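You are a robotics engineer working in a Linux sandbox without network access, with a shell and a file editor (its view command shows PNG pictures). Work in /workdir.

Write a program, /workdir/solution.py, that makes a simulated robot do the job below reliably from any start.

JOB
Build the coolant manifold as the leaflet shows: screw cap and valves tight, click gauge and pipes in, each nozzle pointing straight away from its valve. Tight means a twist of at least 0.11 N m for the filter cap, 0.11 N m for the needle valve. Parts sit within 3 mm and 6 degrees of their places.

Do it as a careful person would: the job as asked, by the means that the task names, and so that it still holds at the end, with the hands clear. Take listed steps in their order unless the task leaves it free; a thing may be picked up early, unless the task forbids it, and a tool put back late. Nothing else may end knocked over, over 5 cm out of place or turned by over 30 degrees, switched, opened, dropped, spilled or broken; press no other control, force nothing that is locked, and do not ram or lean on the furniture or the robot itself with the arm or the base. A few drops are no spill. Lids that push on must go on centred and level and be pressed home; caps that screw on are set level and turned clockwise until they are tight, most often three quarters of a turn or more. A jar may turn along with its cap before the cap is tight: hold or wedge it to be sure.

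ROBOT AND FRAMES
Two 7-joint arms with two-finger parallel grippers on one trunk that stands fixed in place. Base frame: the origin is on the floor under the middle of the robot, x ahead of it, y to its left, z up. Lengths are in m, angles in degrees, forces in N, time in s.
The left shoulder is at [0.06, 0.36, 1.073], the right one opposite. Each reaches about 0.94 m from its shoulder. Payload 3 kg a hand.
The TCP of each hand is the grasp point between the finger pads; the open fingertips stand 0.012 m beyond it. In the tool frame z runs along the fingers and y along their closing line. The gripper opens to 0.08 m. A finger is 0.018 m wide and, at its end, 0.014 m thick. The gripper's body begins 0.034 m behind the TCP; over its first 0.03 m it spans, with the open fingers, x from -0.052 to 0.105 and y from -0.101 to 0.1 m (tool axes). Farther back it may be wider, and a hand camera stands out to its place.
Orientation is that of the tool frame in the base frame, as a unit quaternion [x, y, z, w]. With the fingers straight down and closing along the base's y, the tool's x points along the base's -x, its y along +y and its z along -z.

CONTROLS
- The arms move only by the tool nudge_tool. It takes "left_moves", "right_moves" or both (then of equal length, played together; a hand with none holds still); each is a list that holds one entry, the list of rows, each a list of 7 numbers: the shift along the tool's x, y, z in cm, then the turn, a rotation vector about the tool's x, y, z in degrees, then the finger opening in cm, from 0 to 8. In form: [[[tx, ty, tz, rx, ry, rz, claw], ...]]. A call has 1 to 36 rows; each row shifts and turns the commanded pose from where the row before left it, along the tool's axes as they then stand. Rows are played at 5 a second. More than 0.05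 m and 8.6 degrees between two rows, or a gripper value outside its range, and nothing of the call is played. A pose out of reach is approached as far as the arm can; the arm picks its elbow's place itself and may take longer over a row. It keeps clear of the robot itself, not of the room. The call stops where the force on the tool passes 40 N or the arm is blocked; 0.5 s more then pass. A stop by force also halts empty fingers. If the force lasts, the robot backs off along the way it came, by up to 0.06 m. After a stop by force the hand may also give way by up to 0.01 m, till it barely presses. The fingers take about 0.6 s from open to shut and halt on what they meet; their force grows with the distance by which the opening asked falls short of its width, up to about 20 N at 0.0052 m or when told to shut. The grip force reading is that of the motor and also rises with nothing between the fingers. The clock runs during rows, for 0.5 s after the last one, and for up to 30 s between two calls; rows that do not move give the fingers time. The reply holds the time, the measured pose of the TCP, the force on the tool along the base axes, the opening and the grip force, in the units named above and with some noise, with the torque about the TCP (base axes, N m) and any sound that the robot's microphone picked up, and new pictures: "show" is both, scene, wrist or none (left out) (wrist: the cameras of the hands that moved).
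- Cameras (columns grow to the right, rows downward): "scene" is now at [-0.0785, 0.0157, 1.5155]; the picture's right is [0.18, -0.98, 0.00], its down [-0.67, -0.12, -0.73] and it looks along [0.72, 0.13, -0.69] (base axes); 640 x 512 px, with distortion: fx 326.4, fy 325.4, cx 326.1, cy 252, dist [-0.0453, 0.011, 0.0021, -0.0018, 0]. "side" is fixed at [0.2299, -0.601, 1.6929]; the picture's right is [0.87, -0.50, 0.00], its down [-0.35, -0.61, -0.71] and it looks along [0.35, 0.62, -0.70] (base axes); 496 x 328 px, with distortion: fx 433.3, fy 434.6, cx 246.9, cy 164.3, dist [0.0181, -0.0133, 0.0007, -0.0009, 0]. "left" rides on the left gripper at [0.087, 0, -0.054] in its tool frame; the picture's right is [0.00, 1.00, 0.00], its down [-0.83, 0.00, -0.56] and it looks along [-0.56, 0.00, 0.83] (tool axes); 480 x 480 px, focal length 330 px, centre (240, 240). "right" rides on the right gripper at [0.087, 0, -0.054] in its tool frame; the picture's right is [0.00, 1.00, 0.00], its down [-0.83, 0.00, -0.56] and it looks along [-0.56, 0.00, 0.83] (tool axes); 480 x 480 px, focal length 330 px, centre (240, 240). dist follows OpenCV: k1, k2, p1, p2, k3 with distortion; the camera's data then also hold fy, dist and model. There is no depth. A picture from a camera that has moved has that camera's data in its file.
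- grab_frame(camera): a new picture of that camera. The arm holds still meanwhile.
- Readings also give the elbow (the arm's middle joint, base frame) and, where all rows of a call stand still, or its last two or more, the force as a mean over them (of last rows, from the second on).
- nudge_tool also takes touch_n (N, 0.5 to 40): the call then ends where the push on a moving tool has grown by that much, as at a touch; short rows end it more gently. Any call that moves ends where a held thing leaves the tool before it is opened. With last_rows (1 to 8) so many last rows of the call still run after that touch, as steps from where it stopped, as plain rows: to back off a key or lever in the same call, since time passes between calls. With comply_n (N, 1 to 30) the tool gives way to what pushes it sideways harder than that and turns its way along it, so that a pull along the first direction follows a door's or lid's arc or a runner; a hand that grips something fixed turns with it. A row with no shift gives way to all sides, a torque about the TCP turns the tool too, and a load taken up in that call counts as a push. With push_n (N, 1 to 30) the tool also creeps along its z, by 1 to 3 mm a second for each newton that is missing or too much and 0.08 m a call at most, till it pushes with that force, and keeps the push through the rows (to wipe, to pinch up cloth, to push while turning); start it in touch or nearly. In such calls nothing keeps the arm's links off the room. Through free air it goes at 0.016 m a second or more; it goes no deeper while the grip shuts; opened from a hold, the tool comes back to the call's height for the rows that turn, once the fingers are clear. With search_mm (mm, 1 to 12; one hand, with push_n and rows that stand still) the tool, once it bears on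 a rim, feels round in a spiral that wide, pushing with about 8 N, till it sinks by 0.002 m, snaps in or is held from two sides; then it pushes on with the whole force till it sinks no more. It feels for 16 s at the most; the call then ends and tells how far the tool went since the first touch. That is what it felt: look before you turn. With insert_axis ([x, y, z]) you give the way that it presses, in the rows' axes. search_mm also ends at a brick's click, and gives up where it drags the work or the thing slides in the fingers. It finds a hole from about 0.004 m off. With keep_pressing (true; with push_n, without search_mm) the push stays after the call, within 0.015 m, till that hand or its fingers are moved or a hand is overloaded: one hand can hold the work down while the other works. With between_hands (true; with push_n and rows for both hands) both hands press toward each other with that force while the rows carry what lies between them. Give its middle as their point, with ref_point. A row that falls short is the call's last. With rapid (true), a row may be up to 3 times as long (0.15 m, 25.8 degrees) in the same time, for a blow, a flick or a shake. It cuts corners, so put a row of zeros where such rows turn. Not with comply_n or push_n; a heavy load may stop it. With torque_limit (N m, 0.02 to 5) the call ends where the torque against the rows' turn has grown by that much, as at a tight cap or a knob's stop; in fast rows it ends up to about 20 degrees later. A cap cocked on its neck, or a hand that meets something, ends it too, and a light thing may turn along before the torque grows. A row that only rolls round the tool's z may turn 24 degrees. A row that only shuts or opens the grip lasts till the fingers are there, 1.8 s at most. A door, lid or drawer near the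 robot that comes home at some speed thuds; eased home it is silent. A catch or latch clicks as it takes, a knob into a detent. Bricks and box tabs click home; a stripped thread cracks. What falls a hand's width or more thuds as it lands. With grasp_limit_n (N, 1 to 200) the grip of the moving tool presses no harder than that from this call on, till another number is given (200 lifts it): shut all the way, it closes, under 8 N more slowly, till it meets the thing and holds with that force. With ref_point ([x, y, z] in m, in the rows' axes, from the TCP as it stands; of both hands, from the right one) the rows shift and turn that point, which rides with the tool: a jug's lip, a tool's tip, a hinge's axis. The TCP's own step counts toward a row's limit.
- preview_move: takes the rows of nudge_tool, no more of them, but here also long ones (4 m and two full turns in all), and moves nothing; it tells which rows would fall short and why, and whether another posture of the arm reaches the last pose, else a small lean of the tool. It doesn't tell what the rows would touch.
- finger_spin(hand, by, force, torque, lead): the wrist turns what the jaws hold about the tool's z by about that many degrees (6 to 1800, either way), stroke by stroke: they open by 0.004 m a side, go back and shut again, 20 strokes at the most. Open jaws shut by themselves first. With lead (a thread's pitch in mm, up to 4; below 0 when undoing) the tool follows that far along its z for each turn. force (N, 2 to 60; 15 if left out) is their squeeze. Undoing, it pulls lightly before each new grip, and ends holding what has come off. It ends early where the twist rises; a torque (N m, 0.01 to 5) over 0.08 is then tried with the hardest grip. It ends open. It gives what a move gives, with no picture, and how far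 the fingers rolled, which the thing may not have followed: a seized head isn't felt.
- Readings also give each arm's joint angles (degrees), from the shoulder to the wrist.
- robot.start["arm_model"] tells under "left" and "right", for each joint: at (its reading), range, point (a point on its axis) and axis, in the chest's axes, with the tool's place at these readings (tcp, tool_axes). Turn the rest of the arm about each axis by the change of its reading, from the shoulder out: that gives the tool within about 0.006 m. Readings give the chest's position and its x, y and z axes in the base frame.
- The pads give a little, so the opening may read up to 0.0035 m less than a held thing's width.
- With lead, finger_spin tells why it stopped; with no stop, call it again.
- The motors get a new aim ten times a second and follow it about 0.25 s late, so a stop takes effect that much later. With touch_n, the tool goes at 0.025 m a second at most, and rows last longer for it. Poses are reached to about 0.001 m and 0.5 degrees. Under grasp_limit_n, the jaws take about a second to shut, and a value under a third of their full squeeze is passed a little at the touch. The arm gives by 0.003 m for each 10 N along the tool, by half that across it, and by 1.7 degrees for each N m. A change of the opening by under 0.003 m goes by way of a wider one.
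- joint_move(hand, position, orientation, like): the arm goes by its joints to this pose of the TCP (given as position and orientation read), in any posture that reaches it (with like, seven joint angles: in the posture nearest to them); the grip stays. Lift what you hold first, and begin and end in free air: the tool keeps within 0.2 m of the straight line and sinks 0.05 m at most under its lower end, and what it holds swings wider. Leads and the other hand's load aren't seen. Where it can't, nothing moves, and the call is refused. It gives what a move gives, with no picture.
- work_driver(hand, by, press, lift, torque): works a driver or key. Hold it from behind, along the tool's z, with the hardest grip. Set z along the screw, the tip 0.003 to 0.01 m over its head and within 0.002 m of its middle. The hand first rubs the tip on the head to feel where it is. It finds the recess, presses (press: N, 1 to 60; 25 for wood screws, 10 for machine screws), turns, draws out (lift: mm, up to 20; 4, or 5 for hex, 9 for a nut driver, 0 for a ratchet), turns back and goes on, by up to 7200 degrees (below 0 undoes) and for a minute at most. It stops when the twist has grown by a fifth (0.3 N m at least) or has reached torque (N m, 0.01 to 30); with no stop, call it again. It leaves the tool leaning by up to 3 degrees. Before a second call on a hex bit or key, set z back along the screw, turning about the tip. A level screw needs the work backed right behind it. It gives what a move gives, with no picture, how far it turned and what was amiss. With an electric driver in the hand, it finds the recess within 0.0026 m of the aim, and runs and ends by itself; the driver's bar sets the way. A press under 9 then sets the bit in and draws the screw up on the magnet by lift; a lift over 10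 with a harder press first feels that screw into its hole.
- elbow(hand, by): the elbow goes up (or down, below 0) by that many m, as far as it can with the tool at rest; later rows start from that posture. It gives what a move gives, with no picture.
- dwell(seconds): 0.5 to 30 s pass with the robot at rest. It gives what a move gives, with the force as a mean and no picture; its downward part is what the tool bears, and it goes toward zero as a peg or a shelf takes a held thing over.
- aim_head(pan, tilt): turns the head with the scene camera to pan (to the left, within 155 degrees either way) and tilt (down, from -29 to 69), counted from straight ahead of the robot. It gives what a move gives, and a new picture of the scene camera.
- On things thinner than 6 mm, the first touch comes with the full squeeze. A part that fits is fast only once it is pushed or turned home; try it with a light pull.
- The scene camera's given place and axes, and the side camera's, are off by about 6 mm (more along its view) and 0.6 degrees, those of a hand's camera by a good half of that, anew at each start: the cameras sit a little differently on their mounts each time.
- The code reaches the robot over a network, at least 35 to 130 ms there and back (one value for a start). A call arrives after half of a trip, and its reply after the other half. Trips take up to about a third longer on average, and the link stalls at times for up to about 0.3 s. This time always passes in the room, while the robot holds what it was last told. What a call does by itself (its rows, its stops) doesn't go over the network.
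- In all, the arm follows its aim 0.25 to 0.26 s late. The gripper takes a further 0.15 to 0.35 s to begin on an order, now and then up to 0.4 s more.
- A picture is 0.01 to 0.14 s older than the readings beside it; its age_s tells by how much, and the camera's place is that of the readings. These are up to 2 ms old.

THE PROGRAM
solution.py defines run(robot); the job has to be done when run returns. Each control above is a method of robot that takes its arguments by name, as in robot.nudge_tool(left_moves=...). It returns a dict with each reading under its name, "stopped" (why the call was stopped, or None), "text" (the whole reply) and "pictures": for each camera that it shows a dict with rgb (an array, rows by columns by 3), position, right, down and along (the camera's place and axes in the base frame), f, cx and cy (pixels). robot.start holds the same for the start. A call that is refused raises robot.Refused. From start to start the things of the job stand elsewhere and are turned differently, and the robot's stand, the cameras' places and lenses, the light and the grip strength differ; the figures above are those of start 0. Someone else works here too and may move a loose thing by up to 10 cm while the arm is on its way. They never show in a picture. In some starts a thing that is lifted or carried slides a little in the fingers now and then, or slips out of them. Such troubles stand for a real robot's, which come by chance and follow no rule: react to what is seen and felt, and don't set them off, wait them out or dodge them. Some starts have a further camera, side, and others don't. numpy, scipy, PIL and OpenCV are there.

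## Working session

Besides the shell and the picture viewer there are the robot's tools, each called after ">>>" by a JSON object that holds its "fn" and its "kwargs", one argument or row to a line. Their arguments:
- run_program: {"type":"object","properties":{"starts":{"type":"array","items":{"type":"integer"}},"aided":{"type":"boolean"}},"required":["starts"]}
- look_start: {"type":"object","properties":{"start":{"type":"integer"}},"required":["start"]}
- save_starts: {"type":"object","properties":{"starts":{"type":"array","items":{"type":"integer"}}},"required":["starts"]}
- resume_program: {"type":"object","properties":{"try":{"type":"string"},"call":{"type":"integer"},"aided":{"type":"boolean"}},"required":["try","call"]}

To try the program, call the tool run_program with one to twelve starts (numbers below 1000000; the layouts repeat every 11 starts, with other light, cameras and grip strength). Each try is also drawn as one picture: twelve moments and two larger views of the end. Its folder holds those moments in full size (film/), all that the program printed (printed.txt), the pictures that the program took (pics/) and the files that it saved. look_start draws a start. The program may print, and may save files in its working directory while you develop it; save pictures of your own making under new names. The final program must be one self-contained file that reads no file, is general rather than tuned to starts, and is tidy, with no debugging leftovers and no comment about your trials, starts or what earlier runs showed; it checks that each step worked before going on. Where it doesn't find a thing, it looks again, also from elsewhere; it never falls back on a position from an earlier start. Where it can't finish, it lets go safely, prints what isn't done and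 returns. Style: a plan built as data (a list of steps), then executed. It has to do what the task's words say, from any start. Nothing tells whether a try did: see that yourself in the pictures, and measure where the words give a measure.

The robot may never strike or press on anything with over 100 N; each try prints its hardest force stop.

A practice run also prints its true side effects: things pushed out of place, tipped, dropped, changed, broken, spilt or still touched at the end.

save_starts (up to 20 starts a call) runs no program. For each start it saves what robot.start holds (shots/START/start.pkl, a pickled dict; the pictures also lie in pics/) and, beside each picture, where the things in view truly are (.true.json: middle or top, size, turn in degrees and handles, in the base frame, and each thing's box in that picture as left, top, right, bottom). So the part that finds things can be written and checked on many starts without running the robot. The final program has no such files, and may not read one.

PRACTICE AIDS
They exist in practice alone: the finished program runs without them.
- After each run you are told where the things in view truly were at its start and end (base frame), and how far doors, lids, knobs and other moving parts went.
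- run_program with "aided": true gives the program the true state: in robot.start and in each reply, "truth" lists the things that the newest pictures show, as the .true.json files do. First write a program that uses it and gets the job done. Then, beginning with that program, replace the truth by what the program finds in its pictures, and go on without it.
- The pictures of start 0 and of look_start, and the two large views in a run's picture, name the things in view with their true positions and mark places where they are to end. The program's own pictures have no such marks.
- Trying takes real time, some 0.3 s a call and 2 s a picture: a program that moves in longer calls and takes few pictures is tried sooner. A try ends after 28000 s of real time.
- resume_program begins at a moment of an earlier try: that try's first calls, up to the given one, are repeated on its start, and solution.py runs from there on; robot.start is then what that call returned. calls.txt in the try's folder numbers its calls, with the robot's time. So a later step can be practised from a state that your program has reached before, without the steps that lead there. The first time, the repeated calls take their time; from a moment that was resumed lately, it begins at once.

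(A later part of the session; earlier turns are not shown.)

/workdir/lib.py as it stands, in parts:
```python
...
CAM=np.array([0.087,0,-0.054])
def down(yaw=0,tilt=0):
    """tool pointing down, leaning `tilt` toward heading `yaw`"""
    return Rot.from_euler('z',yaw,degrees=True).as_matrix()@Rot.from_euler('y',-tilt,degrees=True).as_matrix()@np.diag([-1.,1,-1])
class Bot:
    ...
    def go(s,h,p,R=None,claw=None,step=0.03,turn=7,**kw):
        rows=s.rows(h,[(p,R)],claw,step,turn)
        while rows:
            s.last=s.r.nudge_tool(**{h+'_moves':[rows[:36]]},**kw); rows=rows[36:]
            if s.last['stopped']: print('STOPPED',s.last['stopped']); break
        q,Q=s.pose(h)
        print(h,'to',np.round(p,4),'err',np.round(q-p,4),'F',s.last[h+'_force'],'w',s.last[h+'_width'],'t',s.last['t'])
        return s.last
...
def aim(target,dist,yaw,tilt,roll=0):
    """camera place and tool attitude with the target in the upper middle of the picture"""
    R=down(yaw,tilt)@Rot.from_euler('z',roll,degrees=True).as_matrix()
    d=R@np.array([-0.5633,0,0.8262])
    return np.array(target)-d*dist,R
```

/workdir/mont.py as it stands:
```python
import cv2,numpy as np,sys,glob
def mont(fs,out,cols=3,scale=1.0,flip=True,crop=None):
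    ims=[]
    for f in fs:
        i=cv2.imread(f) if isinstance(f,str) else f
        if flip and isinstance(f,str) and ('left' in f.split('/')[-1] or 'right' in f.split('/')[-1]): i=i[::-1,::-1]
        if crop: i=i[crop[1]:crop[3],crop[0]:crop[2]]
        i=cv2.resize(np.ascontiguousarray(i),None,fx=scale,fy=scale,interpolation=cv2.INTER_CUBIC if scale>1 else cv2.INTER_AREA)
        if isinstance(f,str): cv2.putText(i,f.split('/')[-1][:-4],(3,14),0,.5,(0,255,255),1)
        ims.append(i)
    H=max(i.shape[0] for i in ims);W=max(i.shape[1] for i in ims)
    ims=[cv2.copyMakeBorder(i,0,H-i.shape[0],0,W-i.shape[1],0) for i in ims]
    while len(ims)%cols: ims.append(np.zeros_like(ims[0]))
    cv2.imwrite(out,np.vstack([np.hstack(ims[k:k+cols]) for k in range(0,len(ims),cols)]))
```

View /tmp/m0.png

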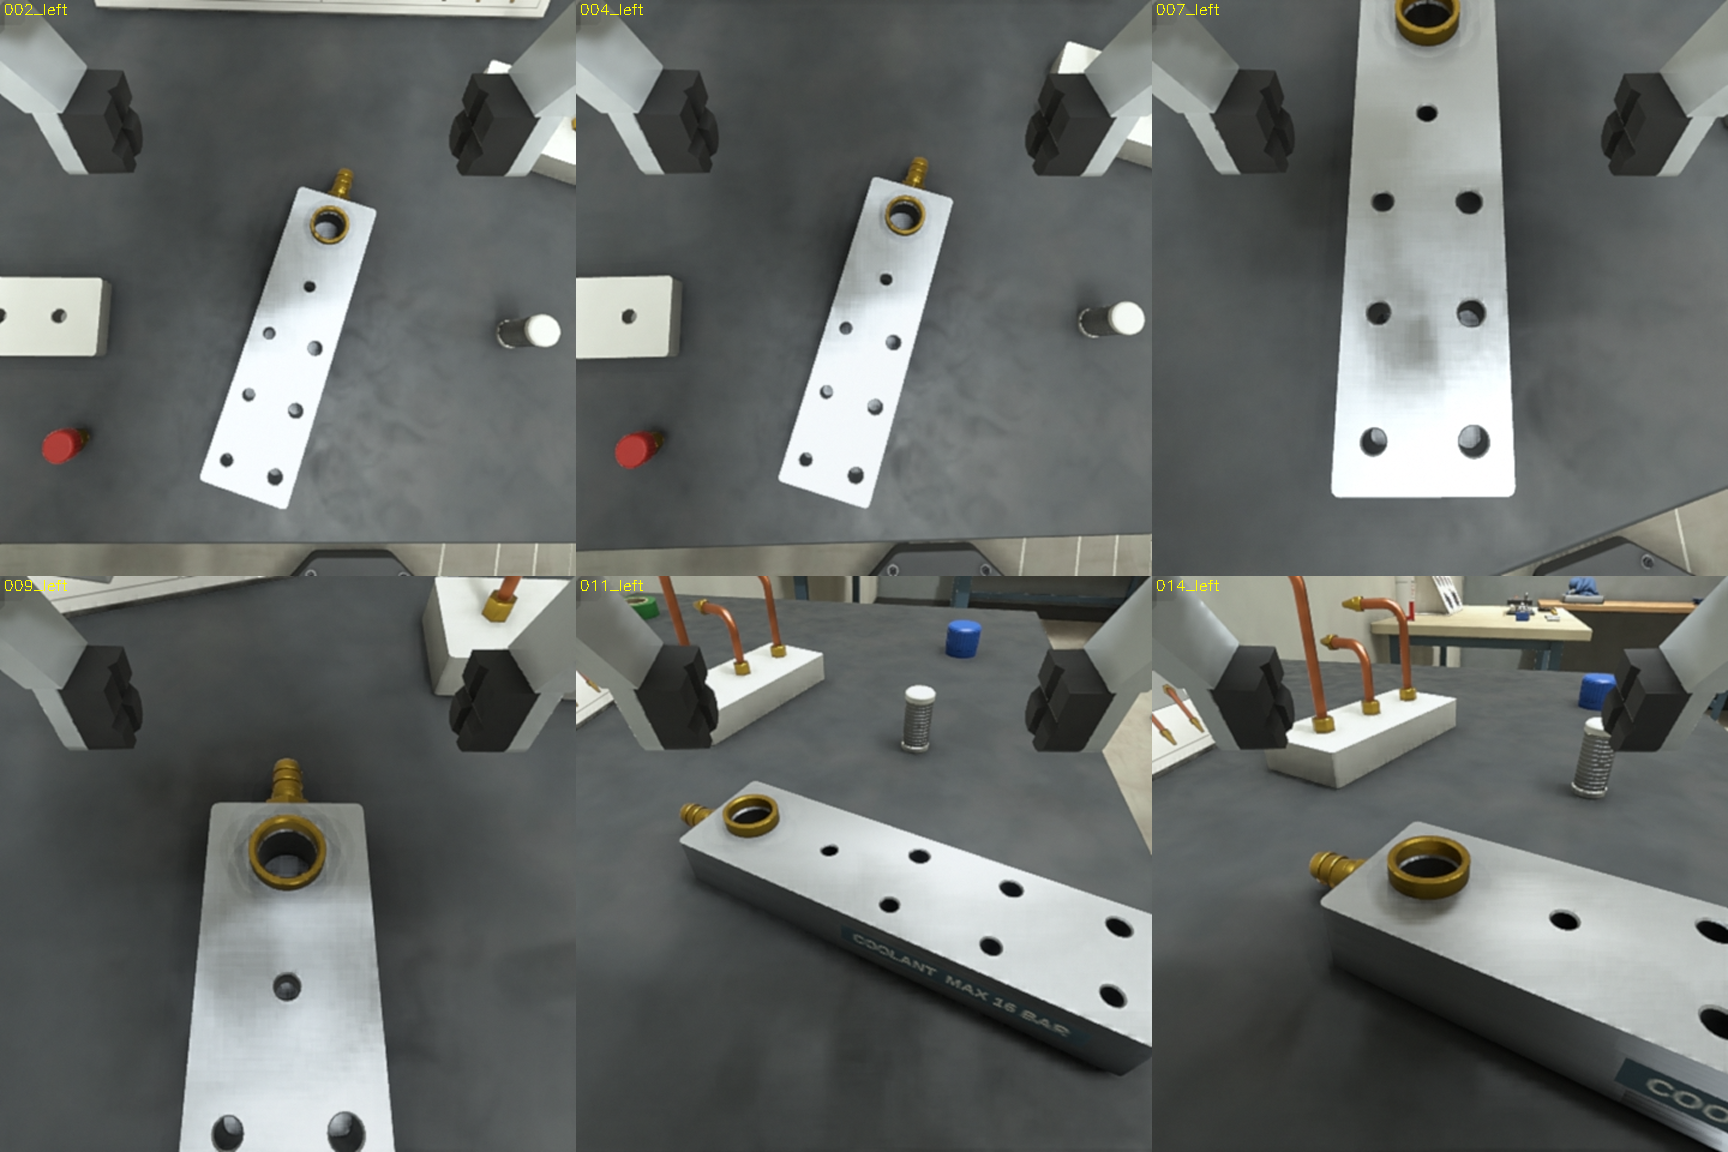

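View /tmp/m1.png

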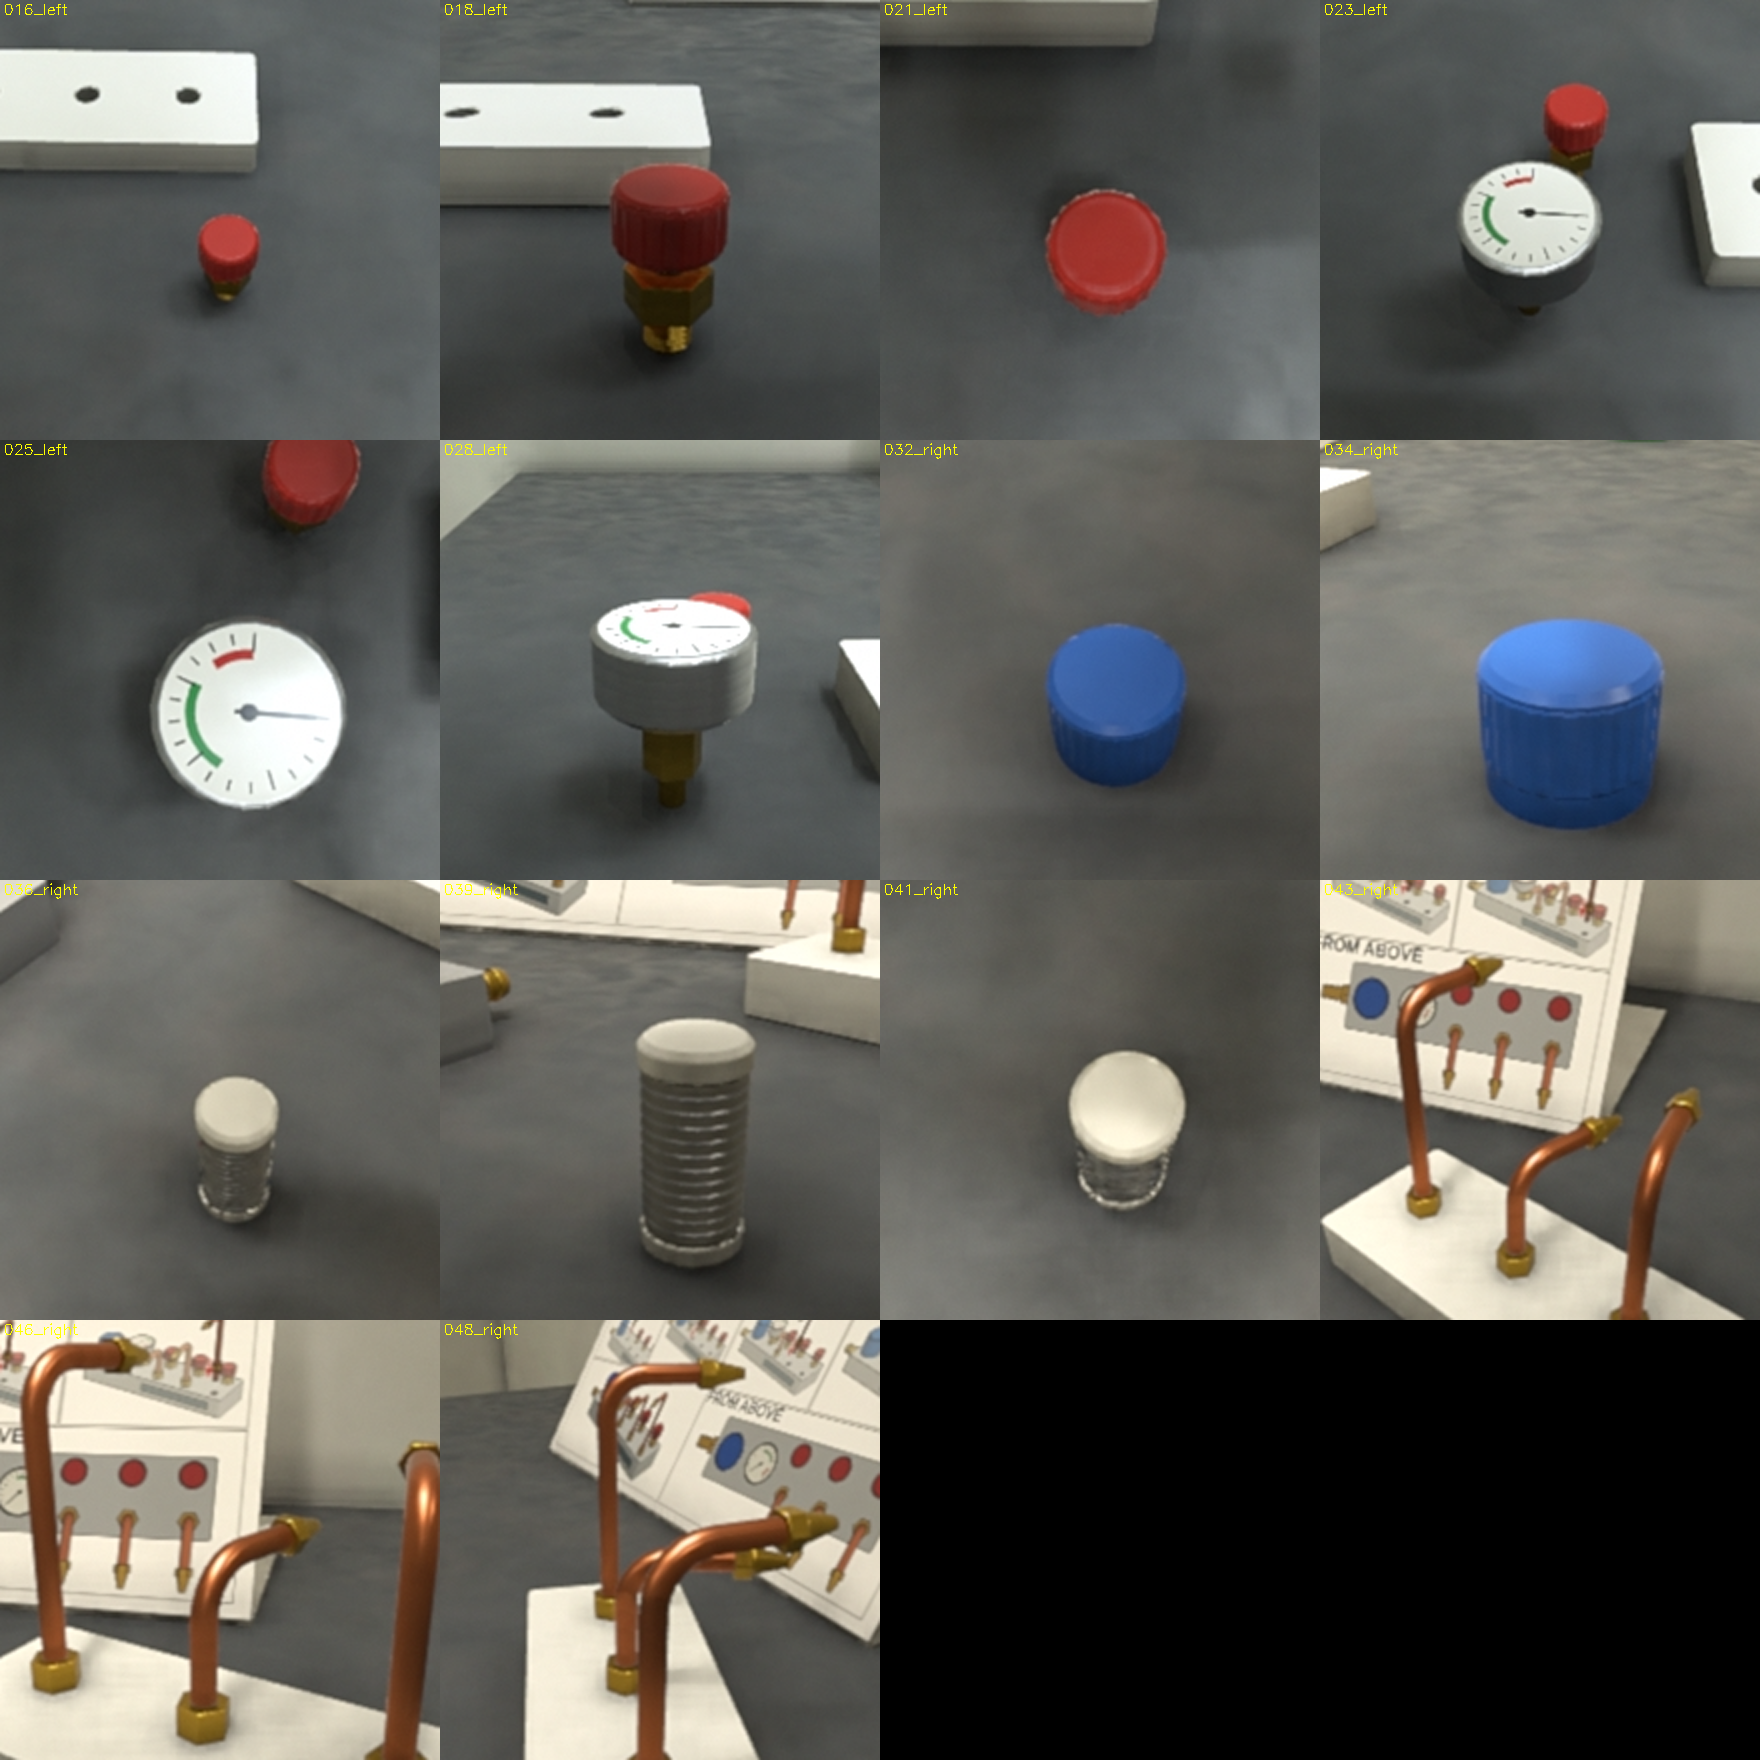

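```bash
cd /workdir; cat > solution.py <<'E'
import sys,os,json
sys.path.insert(0,'/workdir')
from lib import *
def run(robot):
    b=Bot(robot)
    print(robot.start['truth'][:2] if isinstance(robot.start['truth'],list) else robot.start['truth'])
    def P(r,h='left'): print(r['t'],r[h+'_position'],r[h+'_orientation'],r[h+'_force'],r[h+'_joint angles'])
    P(robot.start)
    P(robot.nudge_tool(left_moves=[[[-4,0,0,0,0,0,8]]*4]))
    P(robot.nudge_tool(left_moves=[[[0,0,0,0,0,0,8]]]))
    P(robot.dwell(seconds=0.5))
    P(robot.dwell(seconds=1))
    P(robot.nudge_tool(left_moves=[[[0,-4,0,0,0,0,8]]*4+[[0,0,0,0,0,0,8]]*2]))
    P(robot.dwell(seconds=0.5))
    for i in range(3): P(robot.nudge_tool(left_moves=[[[0,0.03,0,0,0,0,8]]]))
    P(robot.nudge_tool(left_moves=[[[0,0,0,0,0,0,8]]]))
    P(robot.nudge_tool(left_moves=[[[0,0,0,0,0,0,8]]]))
    r=robot.preview_move(left_moves=[[[-40,0,0,0,0,0,8]]]); print(r)
    r=robot.preview_move(left_moves=[[[-4,0,0,0,0,0,8]]]); print(r)
    b.last=robot.dwell(seconds=0.5); print(b.last)
    def look(h,t,dist,yaw,tilt,roll=0):
        c,R=aim(t,dist,yaw,tilt,roll)
        b.go(h,c-R@CAM,R); b.last=robot.dwell(seconds=1); robot.grab_frame(camera=h); P(b.last,h)
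    T=[0.714,0.155,0.77]
    look('left',T,0.27,-18,-10)
    look('left',T,0.22,-18,-15)
    look('left',T,0.25,-18,15)
    look('left',T,0.25,-70,0)
    look('left',T,0.22,-108,-10)
    look('left',T,0.25,-108,20)
    look('left',T,0.25,40,-10)
    look('left',T,0.22,72,-10)
    look('left',[0.79,0.13,0.77],0.14,-60,25)
    # gripper seen by the other camera
    b.go('right',[0.55,-0.15,1.05],down(0,0))
    for yaw in (0,90,-90):
        b.go('right',[0.55,-0.15,1.05],down(yaw,0))
        R=down(-90,56); c=np.array([0.55,0.17,1.12]); b.go('left',c-R@CAM,R); b.last=robot.dwell(seconds=1); robot.grab_frame(camera='left'); P(b.last,'right')
    R=down(-90,56); c=np.array([0.55,0.10,1.06]); b.go('left',c-R@CAM,R); b.last=robot.dwell(seconds=1); robot.grab_frame(camera='left'); P(b.last,'right')
    b.go('right',[0.55,-0.12,1.05],down(0,0),claw=2); b.last=robot.dwell(seconds=1); robot.grab_frame(camera='left'); P(b.last,'right');robot.grab_frame(camera='right')
E
```

```text
(no output)
```

>>> {"fn": "run_program", "kwargs": {
  "starts": [1],
  "aided": true
}}

```text
start 1: the program ran to its end; ended at 82 s after 61 calls; force stops 0; side effects: none; picture: runs/004_start1/film.png
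truly, at the start (base frame, m): manifold block middle [0.714, 0.155, 0.759], turned 162.0 degrees; gauze strainer middle [0.703, -0.018, 0.764], turned 169.0 degrees; filter cap middle [0.666, -0.261, 0.756], turned 76.0 degrees; pressure gauge middle [0.677, 0.57, 0.766], turned 41.0 degrees; needle valve middle [0.592, 0.494, 0.758], turned -171.0 degrees; short nozzle pipe middle [0.895, -0.091, 0.784], turned 60.0 degrees; needle valve middle [0.622, 0.323, 0.758], turned -34.0 degrees; middle nozzle pipe middle [0.88, -0.133, 0.797], turned 85.0 degrees; needle valve middle [0.737, 0.554, 0.758], turned -68.0 degrees; tall nozzle pipe middle [0.917, -0.036, 0.809], turned 70.0 degrees; valve holder middle [0.715, 0.41, 0.75], turned -90.0 degrees
truly, at the end (base frame, m): manifold block middle [0.714, 0.155, 0.759], turned 162.0 degrees; gauze strainer middle [0.703, -0.018, 0.764], turned 169.0 degrees; filter cap middle [0.666, -0.261, 0.756], turned 76.0 degrees; pressure gauge middle [0.677, 0.57, 0.766], turned 41.0 degrees; needle valve middle [0.592, 0.494, 0.758], turned -171.0 degrees; short nozzle pipe middle [0.895, -0.091, 0.784], turned 60.0 degrees; needle valve middle [0.622, 0.323, 0.758], turned -34.0 degrees; middle nozzle pipe middle [0.88, -0.133, 0.797], turned 85.0 degrees; needle valve middle [0.737, 0.554, 0.758], turned -68.0 degrees; tall nozzle pipe middle [0.917, -0.036, 0.809], turned 70.0 degrees; pipe holder middle [0.875, -0.079, 0.753], turned -110.0 degrees
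22] err [-0.0001 -0.0001 -0.    ] F [0.3, -0.6, 0.8] w 0.0797 t 27.8
29.4 [0.7183, 0.1688, 0.9021] [0.808, 0.583, 0.072, -0.051] [1.5, 0.2, -0.1] [0.3, 36.8, 21.5, 93.6, -28.2, 54.8, -73.5]
left to [0.7458 0.2527 0.8949] err [-0.0007 -0.0006 -0.001 ] F [0.0, -0.7, -0.1] w 0.0797 t 31.8
33.4 [0.7452, 0.2522, 0.894] [0.796, 0.58, -0.14, 0.102] [0.0, 0.8, -0.4] [-21.6, 44.8, 33.5, 87.7, -4.3, 57.6, -101.0]
left to [0.6937 0.138  0.9296] err [0.0017 0.0017 0.0003] F [-0.4, -0.3, 0.0] w 0.0797 t 38.5
40.0 [0.6952, 0.1391, 0.93] [-0.341, 0.936, -0.032, -0.082] [0.3, -0.2, -0.5] [13.3, 33.0, 4.6, 91.8, 7.0, 60.8, 53.7]
left to [0.7096 0.1415 0.9022] err [-0.0001 -0.0011  0.002 ] F [-0.3, 0.5, 0.1] w 0.0797 t 41.7
43.3 [0.7095, 0.1403, 0.9043] [-0.586, 0.806, -0.048, -0.07] [0.2, 0.2, -0.1] [16.9, 34.8, -0.2, 93.8, 12.4, 52.7, 81.1]
left to [0.7807 0.1462 0.8293] err [-0.0008  0.     -0.0012] F [-0.1, -0.3, 0.8] w 0.0797 t 47.9
49.5 [0.7796, 0.1461, 0.8274] [0.488, 0.844, -0.109, 0.193] [0.1, 0.2, -1.1] [-13.5, 53.9, 33.0, 90.9, -12.3, 25.2, -45.7]
right to [ 0.55 -0.15  1.05] err [-0.0005  0.0019 -0.0014] F [0.8, 1.6, 0.0] w 0.0799 t 52.9
right to [ 0.55 -0.15  1.05] err [ 0.0002 -0.0008  0.001 ] F [0.4, 0.3, -0.1] w 0.0799 t 53.8
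left to [0.55   0.0766 1.1619] err [ 0.001  -0.0009  0.0022] F [2.0, 0.3, -0.3] w 0.0797 t 57.3
58.9 [0.5502, -0.1507, 1.051] [0.0, 1.0, 0.0, 0.0] [-0.3, -1.1, 0.5] [-2.6, -1.4, 25.6, 123.2, 0.7, 58.1, 22.6]
right to [ 0.55 -0.15  1.05] err [ 0.0009 -0.0014  0.0005] F [-0.5, 0.4, -0.1] w 0.0799 t 62.1
left to [0.55   0.0766 1.1619] err [ 0.     0.001 -0.   ] F [-0.6, 0.6, 0.4] w 0.0797 t 63.7
65.2 [0.5509, -0.1514, 1.0505] [0.707, -0.707, -0.001, 0.002] [-0.2, 0.8, 0.2] [-0.7, -1.2, 23.6, 123.0, 0.6, 58.3, -67.4]
right to [ 0.55 -0.15  1.05] err [-0.0002  0.0007  0.0013] F [0.0, 0.5, -0.4] w 0.0799 t 71.1
left to [0.55   0.0766 1.1619] err [ 0.0001 -0.0011 -0.0001] F [0.2, -0.7, 0.2] w 0.0797 t 71.9
73.5 [0.5498, -0.1493, 1.0512] [0.706, 0.708, 0.002, 0.002] [0.2, 0.8, 0.1] [-1.0, -1.6, 24.1, 123.4, 0.6, 57.7, 112.7]
left to [0.55   0.0066 1.1019] err [ 0.0013 -0.0002 -0.0007] F [0.1, 0.7, -0.5] w 0.0797 t 75.1
76.6 [0.55, -0.1493, 1.0511] [0.707, 0.708, 0.002, 0.003] [0.1, 0.0, 0.6] [-1.0, -1.6, 24.1, 123.4, 0.6, 57.7, 112.7]
right to [ 0.55 -0.12  1.05] err [ 0.      0.0007 -0.001 ] F [0.5, 1.0, 0.4] w 0.0198 t 79.9
81.5 [0.5501, -0.1195, 1.0491] [-0.002, 1.0, 0.001, -0.002] [-0.1, 0.6, -0.2] [1.6, 1.1, 24.5, 120.6, -0.3, 58.5, 26.2]
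```

```bash
cd /workdir; head -32 runs/004_start1/printed.txt | cut -c1-900; python3 -c "
from mont import *
fs=sorted(f for f in glob.glob('runs/004_start1/pics/*.png') if '000_' not in f);print(fs)
mont(fs[9:],'/tmp/m0.png',3,1.1)
"
```

```text
[{'name': 'manifold block', 'centre': [0.714, 0.155, 0.759], 'size': [0.261, 0.064, 0.038], 'yaw': 162.0, 'tilt': 0, 'foot_top_z': [0.74, 0.778]}, {'name': 'gauze strainer', 'centre': [0.703, -0.018, 0.764], 'size': [0.023, 0.023, 0.048], 'yaw': 169.0, 'tilt': 0, 'foot_top_z': [0.74, 0.788]}]
0.0 [0.4565, 0.3763, 1.0814] [0.0, 1.0, 0.0, 0.0] [-0.3, 0.4, -0.4] [-4.8, -27.0, 2.3, 144.4, 1.2, 62.6, -3.4]
1.4 [0.6178, 0.3777, 1.0798] [0.001, 1.0, 0.0, -0.002] [0.4, -0.5, 0.7] [-4.7, 1.6, 2.9, 115.2, -0.1, 63.4, -1.8]
2.2 [0.618, 0.378, 1.0798] [0.0, 1.0, 0.0, 0.0] [0.7, 0.1, -0.1] [-4.7, 1.5, 2.9, 115.4, -0.1, 63.1, -1.8]
3.3 [0.618, 0.3779, 1.0798] [0.0, 1.0, 0.0, 0.0] [0.4, 0.5, 0.2] [-4.7, 1.5, 2.9, 115.4, -0.1, 63.1, -1.8]
4.8 [0.618, 0.3779, 1.0798] [0.0, 1.0, 0.0, 0.0] [0.5, -0.5, 0.4] [-4.7, 1.5, 2.9, 115.4, -0.1, 63.1, -1.8]
6.6 [0.6169, 0.2138, 1.0806] [0.0, 1.0, 0.0, 0.0] [0.5, -0.7, -0.9] [4.2, 4.5, 10.8, 111.6, -0.9, 64.0, 15.3]
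7.7 [0.6168, 0.2136, 1.0807] [0.0, 1.0, 0.0, 0.0] [-0.3, -0.7, 0.3] [4.2, 4.4, 10.8, 111.6, -0.9, 64.0, 15.3]
8.4 [0.6167, 0.2147, 1.0807] [0.0, 1.0, 0.0, 0.0] [0.8, 0.2, -0.7] [4.1, 4.4, 10.8, 111.7, -0.9, 64.0, 15.2]
9.2 [0.6167, 0.2156, 1.0818] [0.0, 1.0, 0.0, 0.0] [1.3, -0.3, 0.8] [4.1, 4.3, 10.7, 111.6, -0.9, 64.1, 15.1]
10.2 [0.6162, 0.2161, 1.0817] [0.0, 1.0, 0.0, 0.0] [0.9, -0.2, -0.1] [4.1, 4.2, 10.7, 111.8, -0.8, 64.1, 15.1]
10.9 [0.6161, 0.2159, 1.0816] [0.001, 1.0, 0.0, 0.0] [-0.1, 0.0, 0.3] [4.1, 4.2, 10.7, 111.8, -0.9, 64.1, 15.1]
11.7 [0.6161, 0.2159, 1.0816] [0.001, 1.0, 0.0, 0.0] [1.0, -0.9, -0.3] [4.1, 4.2, 10.7, 111.8, -0.9, 64.1, 15.1]
{'stopped': None, 'text': 'left hand would fall short: row 1 (row 1: the arm is stretched; short by 0.199 m and 0.0 degrees; no clear posture reaches the last pose from here)', 'left hand would fall short': 'row 1 (row 1: the arm is stretched; short by 0.199 m and 0.0 degrees; no clear posture reaches the last pose from here)', 'truth': [{'name': 'manifold block', 'centre': [0.714, 0.155, 0.759], 'size': [0.261, 0.064, 0.038], 'yaw': 162.0, 'tilt': 0, 'foot_top_z': [0.74, 0.778]}, {'name': 'gauze strainer', 'centre': [0.703, -0.018, 0.764], 'size': [0.023, 0.023, 0.048], 'yaw': 169.0, 'tilt': 0, 'foot_top_z': [0.74, 0.788]}, {'name': 'filter cap', 'centre': [0.666, -0.261, 0.756], 'size': [0.039, 0.039, 0.032], 'yaw': 76.0, 'tilt': 0, 'foot_top_z': [0.74, 0.772]}, {'name': 'pressure gauge', 'centre': [0.677, 0.57, 0.766], 'size': [0.04, 0.04, 0.052], 'yaw': 41.0, 'tilt': 0, 'foot_top_z':
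{'stopped': None, 'text': 'every row is in reach', 'every row is in reach': '', 'truth': [{'name': 'manifold block', 'centre': [0.714, 0.155, 0.759], 'size': [0.261, 0.064, 0.038], 'yaw': 162.0, 'tilt': 0, 'foot_top_z': [0.74, 0.778]}, {'name': 'gauze strainer', 'centre': [0.703, -0.018, 0.764], 'size': [0.023, 0.023, 0.048], 'yaw': 169.0, 'tilt': 0, 'foot_top_z': [0.74, 0.788]}, {'name': 'filter cap', 'centre': [0.666, -0.261, 0.756], 'size': [0.039, 0.039, 0.032], 'yaw': 76.0, 'tilt': 0, 'foot_top_z': [0.74, 0.772]}, {'name': 'pressure gauge', 'centre': [0.677, 0.57, 0.766], 'size': [0.04, 0.04, 0.052], 'yaw': 41.0, 'tilt': 0, 'foot_top_z': [0.74, 0.792]}, {'name': 'needle valve', 'centre': [0.592, 0.494, 0.758], 'size': [0.021, 0.021, 0.037], 'yaw': -171.0, 'tilt': 0, 'foot_top_z': [0.74, 0.777]}, {'name': 'short nozzle pipe', 'centre': [0.895, -0.091, 0.784], 'size': [0.016, 0.06, 0.
{'stopped': None, 'text': 't: 12.9\nleft_position: [0.6161, 0.2159, 1.0816]\nleft_orientation: [0.001, 1.0, 0.0, 0.0]\nleft_force: [0.4, 0.9, -0.5]\nleft_mean force: [0.34, 0.12, 0.02]\nleft_ft_torque: [0.03, 0.02, -0.04]\nleft_width: 0.0797\nleft_grip_force: 0.1\nleft_joint angles: [4.1, 4.2, 10.7, 111.8, -0.9, 64.1, 15.1]\nleft_elbow: [0.1622, 0.3385, 1.3831]\nright_position: [0.4455, -0.5265, 1.0017]\nright_orientation: [0.0, 1.0, 0.0, 0.0]\nright_force: [0.4, 0.2, 0.8]\nright_mean force: [-0.1, -0.11, -0.14]\nright_ft_torque: [-0.01, 0.02, 0.0]\nright_width: 0.0799\nright_grip_force: 0.1\nright_joint angles: [-22.3, -16.7, -1.1, 147.8, -0.4, 48.9, -23.0]\nright_elbow: [0.0492, -0.3597, 1.399]\nchest position: [0.0001, -0.0002, 1.073]\nchest axes: [[1.0, 0.0, 0.0], [0.0, 1.0, 0.0], [0.0, 0.0, 1.0]]\nhead pan, tilt: [1.1, 42.6]', 't': 12.9, 'left_position': [0.6161, 0.2159, 1.0816], 'l
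left to [0.681  0.1657 0.9478] err [ 0.0014  0.0002 -0.0011] F [0.3, 0.1, 0.2] w 0.0797 t 14.7
16.3 [0.6821, 0.1663, 0.9472] [0.157, 0.984, 0.012, -0.086] [0.3, 0.0, 0.2] [7.3, 31.3, 12.1, 91.7, -6.6, 67.8, 3.2]
left to [0.7115 0.1558 0.903 ] err [ 0.0008 -0.0005  0.0012] F [0.1, 0.1, 0.8] w 0.0797 t 17.3
18.9 [0.7123, 0.1559, 0.9036] [0.151, 0.98, 0.022, -0.13] [-0.1, 0.3, 0.0] [9.7, 44.2, 10.9, 75.9, -7.9, 75.8, 4.0]
left to [0.627  0.1833 0.9034] err [-0.0007  0.0006 -0.0016] F [0.2, 0.0, -0.4] w 0.0797 t 20.6
22.1 [0.6267, 0.1841, 0.9024] [0.159, 0.978, -0.024, 0.129] [0.7, 0.3, 0.3] [4.3, 17.4, 12.2, 128.8, -8.0, 19.3, 4.3]
left to [0.6956 0.2056 0.9226] err [-0.0012  0.0003  0.001 ] F [-0.1, -0.5, -0.3] w 0.0797 t 24.4
26.0 [0.6946, 0.2059, 0.9239] [0.569, 0.822, 0.002, -0.002] [0.2, -0.4, 0.2] [-4.5, 29.0, 20.4, 102.4, -13.0, 50.9, -47.7]
left to [0.7184 0.1685 0.9022] err [-0.0001 -0.0001 -0.    ] F [0.3, -0.6, 0.8] w 0.0797 t 27.8
29.4 [0.7183, 0.1688, 0.9021] [0.808, 0.583, 0.072, -0.051] [1.5, 0.2, -0.1] [0.3, 36.8, 21.5, 93.6, -28.2, 54.8, -73.5]
left to [0.7458 0.2527 0.8949] err [-0.0007 -0.0006 -0.001 ] F [0.0, -0.7, -0.1] w 0.0797 t 31.8
33.4 [0.7452, 0.2522, 0.894] [0.796, 0.58, -0.14, 0.102] [0.0, 0.8, -0.4] [-21.6, 44.8, 33.5, 87.7, -4.3, 57.6, -101.0]
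left to [0.6937 0.138  0.9296] err [0.0017 0.0017 0.0003] F [-0.4, -0.3, 0.0] w 0.0797 t 38.5
40.0 [0.6952, 0.1391, 0.93] [-0.341, 0.936, -0.032, -0.082] [0.3, -0.2, -0.5] [13.3, 33.0, 4.6, 91.8, 7.0, 60.8, 53.7]
left to [0.7096 0.1415 0.9022] err [-0.0001 -0.0011  0.002 ] F [-0.3, 0.5, 0.1] w 0.0797 t 41.7
43.3 [0.7095, 0.1403, 0.9043] [-0.586, 0.806, -0.048, -0.07] [0.2, 0.2, -0.1] [16.9, 34.8, -0.2, 93.8, 12.4, 52.7, 81.1]
['runs/004_start1/pics/019_left.png', 'runs/004_start1/pics/023_left.png', 'runs/004_start1/pics/026_left.png', 'runs/004_start1/pics/030_left.png', 'runs/004_start1/pics/033_left.png', 'runs/004_start1/pics/037_left.png', 'runs/004_start1/pics/041_left.png', 'runs/004_start1/pics/044_left.png', 'runs/004_start1/pics/048_left.png', 'runs/004_start1/pics/055_left.png', 'runs/004_start1/pics/060_left.png', 'runs/004_start1/pics/065_left.png', 'runs/004_start1/pics/069_left.png', 'runs/004_start1/pics/072_left.png', 'runs/004_start1/pics/073_right.png']
```

View /tmp/m0.png

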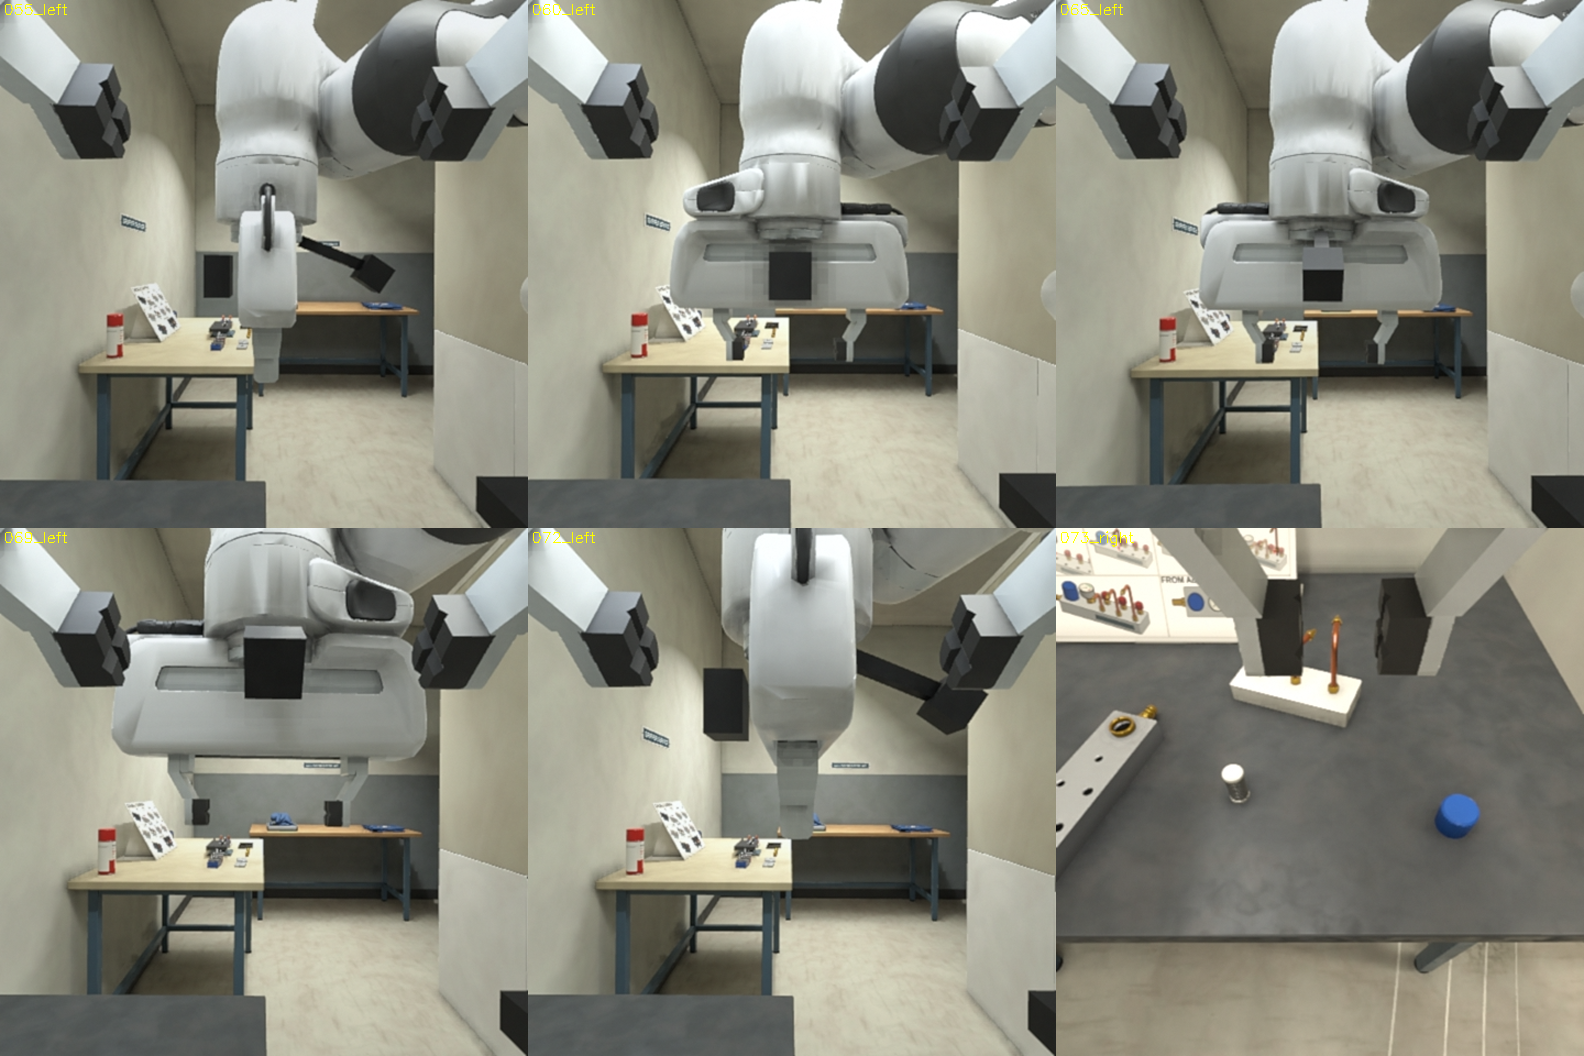

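```bash
cd /workdir; cat > geo.py <<'E'
import json,cv2,numpy as np
from scipy.spatial.transform import Rotation as Rot
from scipy.optimize import least_squares
def load(f):
    p=json.load(open(f[:-4]+'.json')); p={k:(np.array(v) if isinstance(v,list) else v) for k,v in p.items()}
    p['rgb']=cv2.imread(f)[:,:,::-1].copy(); return p
def RC(p):
    R=np.array([p['right'],p['down'],p['along']]).T
    u,_,v=np.linalg.svd(R); return u@v,p['position']
def proj(p,X,cal=None):
    R,c=RC(p); f=p['f']; cx,cy=p['cx'],p['cy']
    if cal is not None:
        c=c+R@cal[:3]; R=R@Rot.from_rotvec(cal[3:6]).as_matrix()
        if len(cal)>6: f=f*(1+cal[6])
    Y=(np.asarray(X)-c)@R
    return np.stack([cx+f*Y[...,0]/Y[...,2],cy+f*Y[...,1]/Y[...,2]],-1)
def plane(p,o,ex,ey,xr,yr,res,cal=None):
    xs=np.arange(xr[0],xr[1],res); ys=np.arange(yr[1],yr[0],-res)
    X=np.array(o)+xs[None,:,None]*np.array(ex)+ys[:,None,None]*np.array(ey)
    uv=proj(p,X,cal).astype(np.float32)
    return cv2.remap(p['rgb'],uv[...,0],uv[...,1],cv2.INTER_CUBIC)
def grid(im,xr,yr,res,step=0.01):
    im=im.copy()
    for x in np.arange(np.ceil(xr[0]/step)*step,xr[1],step):
        u=int(round((x-xr[0])/res)); im[:,u]=im[:,u]*.6+np.array([0,100,100]); cv2.putText(im,'%d'%round(x*1000),(u+1,10),0,.33,(255,255,0))
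    for y in np.arange(np.ceil(yr[0]/step)*step,yr[1],step):
        v=min(im.shape[0]-1,int(round((yr[1]-y)/res))); im[v]=im[v]*.6+np.array([0,100,100]); cv2.putText(im,'%d'%round(y*1000),(1,v-1),0,.33,(255,255,0))
    return im
E
python3 -c "
from geo import *
from mont import mont
d='runs/004_start1/pics/'
a=plane(load(d+'072_left.png'),[0.5501,-0.1195,1.0491],[-1,0,0],[0,0,1],(-.08,.12),(-.02,.13),.00025)
a=grid(a,(-.08,.12),(-.02,.13),.00025)
b=plane(load(d+'069_left.png'),[0.55,-0.1493,1.0511],[1,0,0],[0,0,1],(-.11,.11),(-.02,.13),.00025)
b=grid(b,(-.11,.11),(-.02,.13),.00025)
y=np.radians(162);ex=np.array([np.cos(y),np.sin(y),0]);ey=np.array([-ex[1],ex[0],0])
c=[grid(plane(load(d+f+'_left.png'),[0.714,0.155,0.77],ex,ey,(-.14,.14),(-.04,.04),.00032),(-.14,.14),(-.04,.04),.00032) for f in ('023','033','044','037')]
top=np.hstack([a,b]); bot=np.vstack([np.hstack(c[:2]),np.hstack(c[2:])])
mont([top[:,:,::-1],bot[:,:,::-1]],'/tmp/m0.png',1)
"
```

```text
Traceback (most recent call last):
  File "<string>", line 10, in <module>
    c=[grid(plane(load(d+f+'_left.png'),[0.714,0.155,0.77],ex,ey,(-.14,.14),(-.04,.04),.00032),(-.14,.14),(-.04,.04),.00032) for f in ('023','033','044','037')]
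       ~~~~^^^^^^^^^^^^^^^^^^^^^^^^^^^^^^^^^^^^^^^^^^^^^^^^^^^^^^^^^^^^^^^^^^^^^^^^^^^^^^^^^^^^^^^^^^^^^^^^^^^^^^^^^^^^^^^^^
  File "/workdir/geo.py", line 25, in grid
    u=int(round((x-xr[0])/res)); im[:,u]=im[:,u]*.6+np.array([0,100,100]); cv2.putText(im,'%d'%round(x*1000),(u+1,10),0,.33,(255,255,0))
                                         ~~^^^^^
IndexError: index 875 is out of bounds for axis 1 with size 875
```

View /tmp/m0.png

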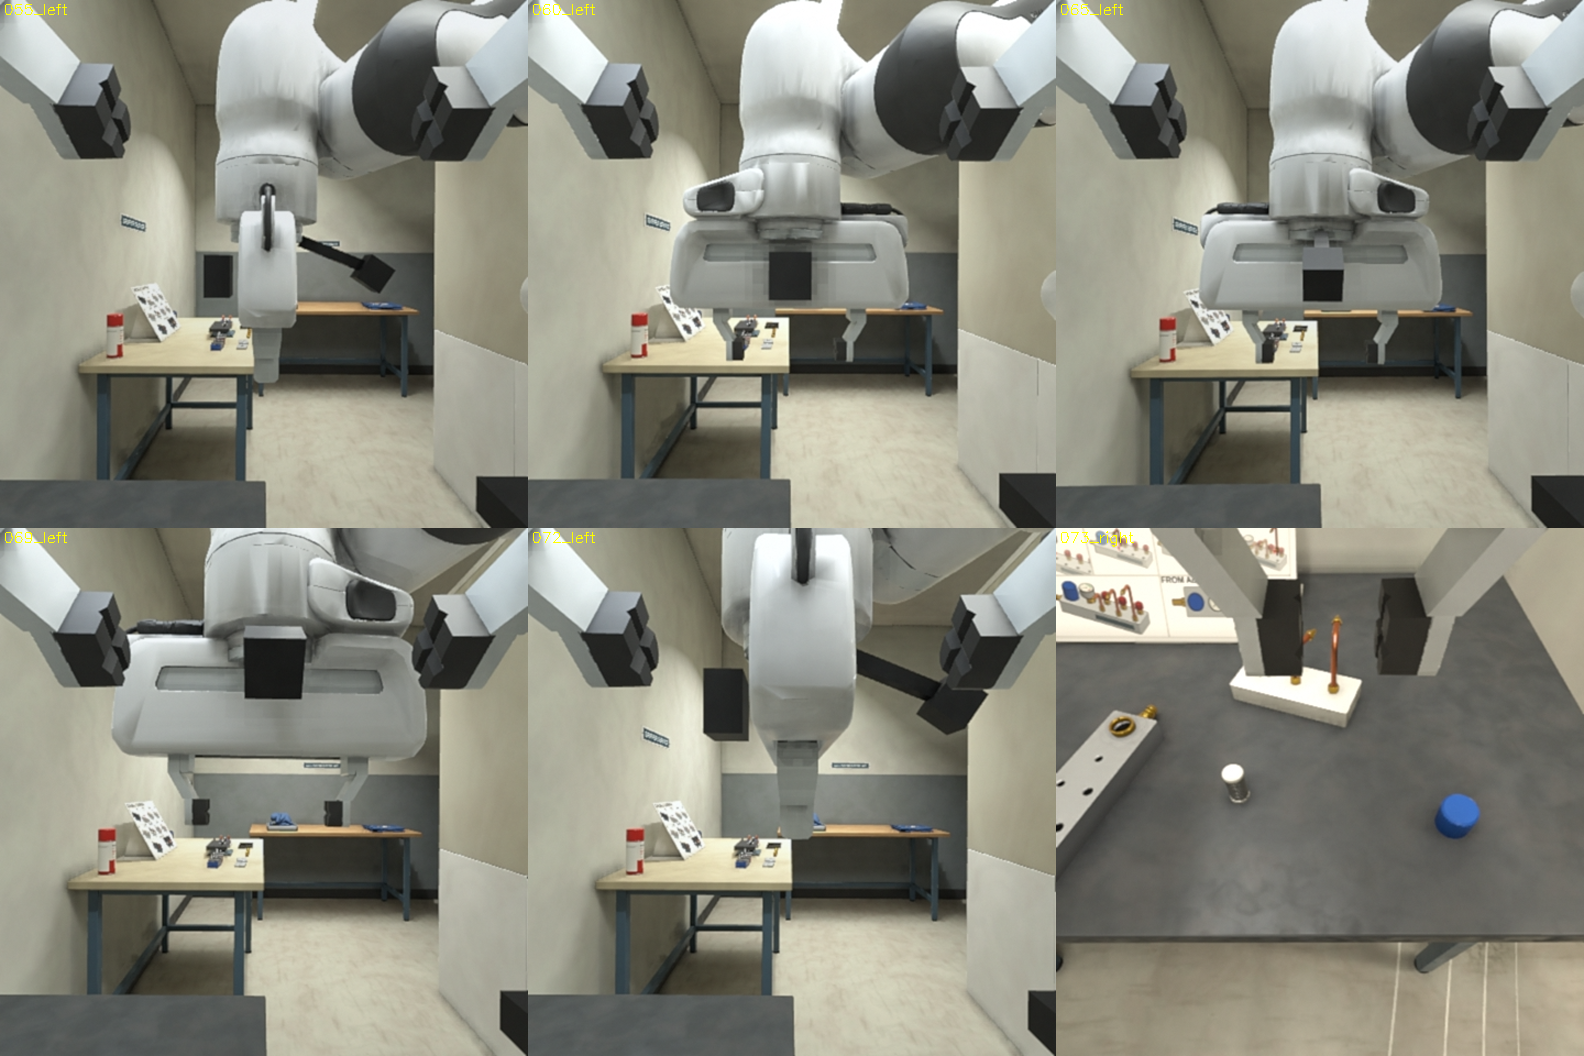

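```bash
cd /workdir; sed -i 's/u=int(round((x-xr\[0\])\/res));/u=min(im.shape[1]-1,int(round((x-xr[0])\/res)));/' geo.py
python3 -c "
from geo import *
from mont import mont
d='runs/004_start1/pics/'
a=plane(load(d+'072_left.png'),[0.5501,-0.1195,1.0491],[-1,0,0],[0,0,1],(-.08,.12),(-.02,.11),.00027)
a=grid(a,(-.08,.12),(-.02,.11),.00027)
b=plane(load(d+'069_left.png'),[0.55,-0.1493,1.0511],[1,0,0],[0,0,1],(-.11,.11),(-.02,.11),.00027)
b=grid(b,(-.11,.11),(-.02,.11),.00027)
y=np.radians(162);ex=np.array([np.cos(y),np.sin(y),0]);ey=np.array([-ex[1],ex[0],0])
c=[grid(plane(load(d+f+'_left.png'),[0.714,0.155,0.77],ex,ey,(-.14,.14),(-.04,.04),.00036),(-.14,.14),(-.04,.04),.00036) for f in ('023','033','044','037')]
top=np.hstack([a,b]); bot=np.vstack([np.hstack(c[:2]),np.hstack(c[2:])])
mont([top[:,:,::-1],bot[:,:,::-1]],'/tmp/m0.png',1)
" && echo ok
```

```text
ok
```

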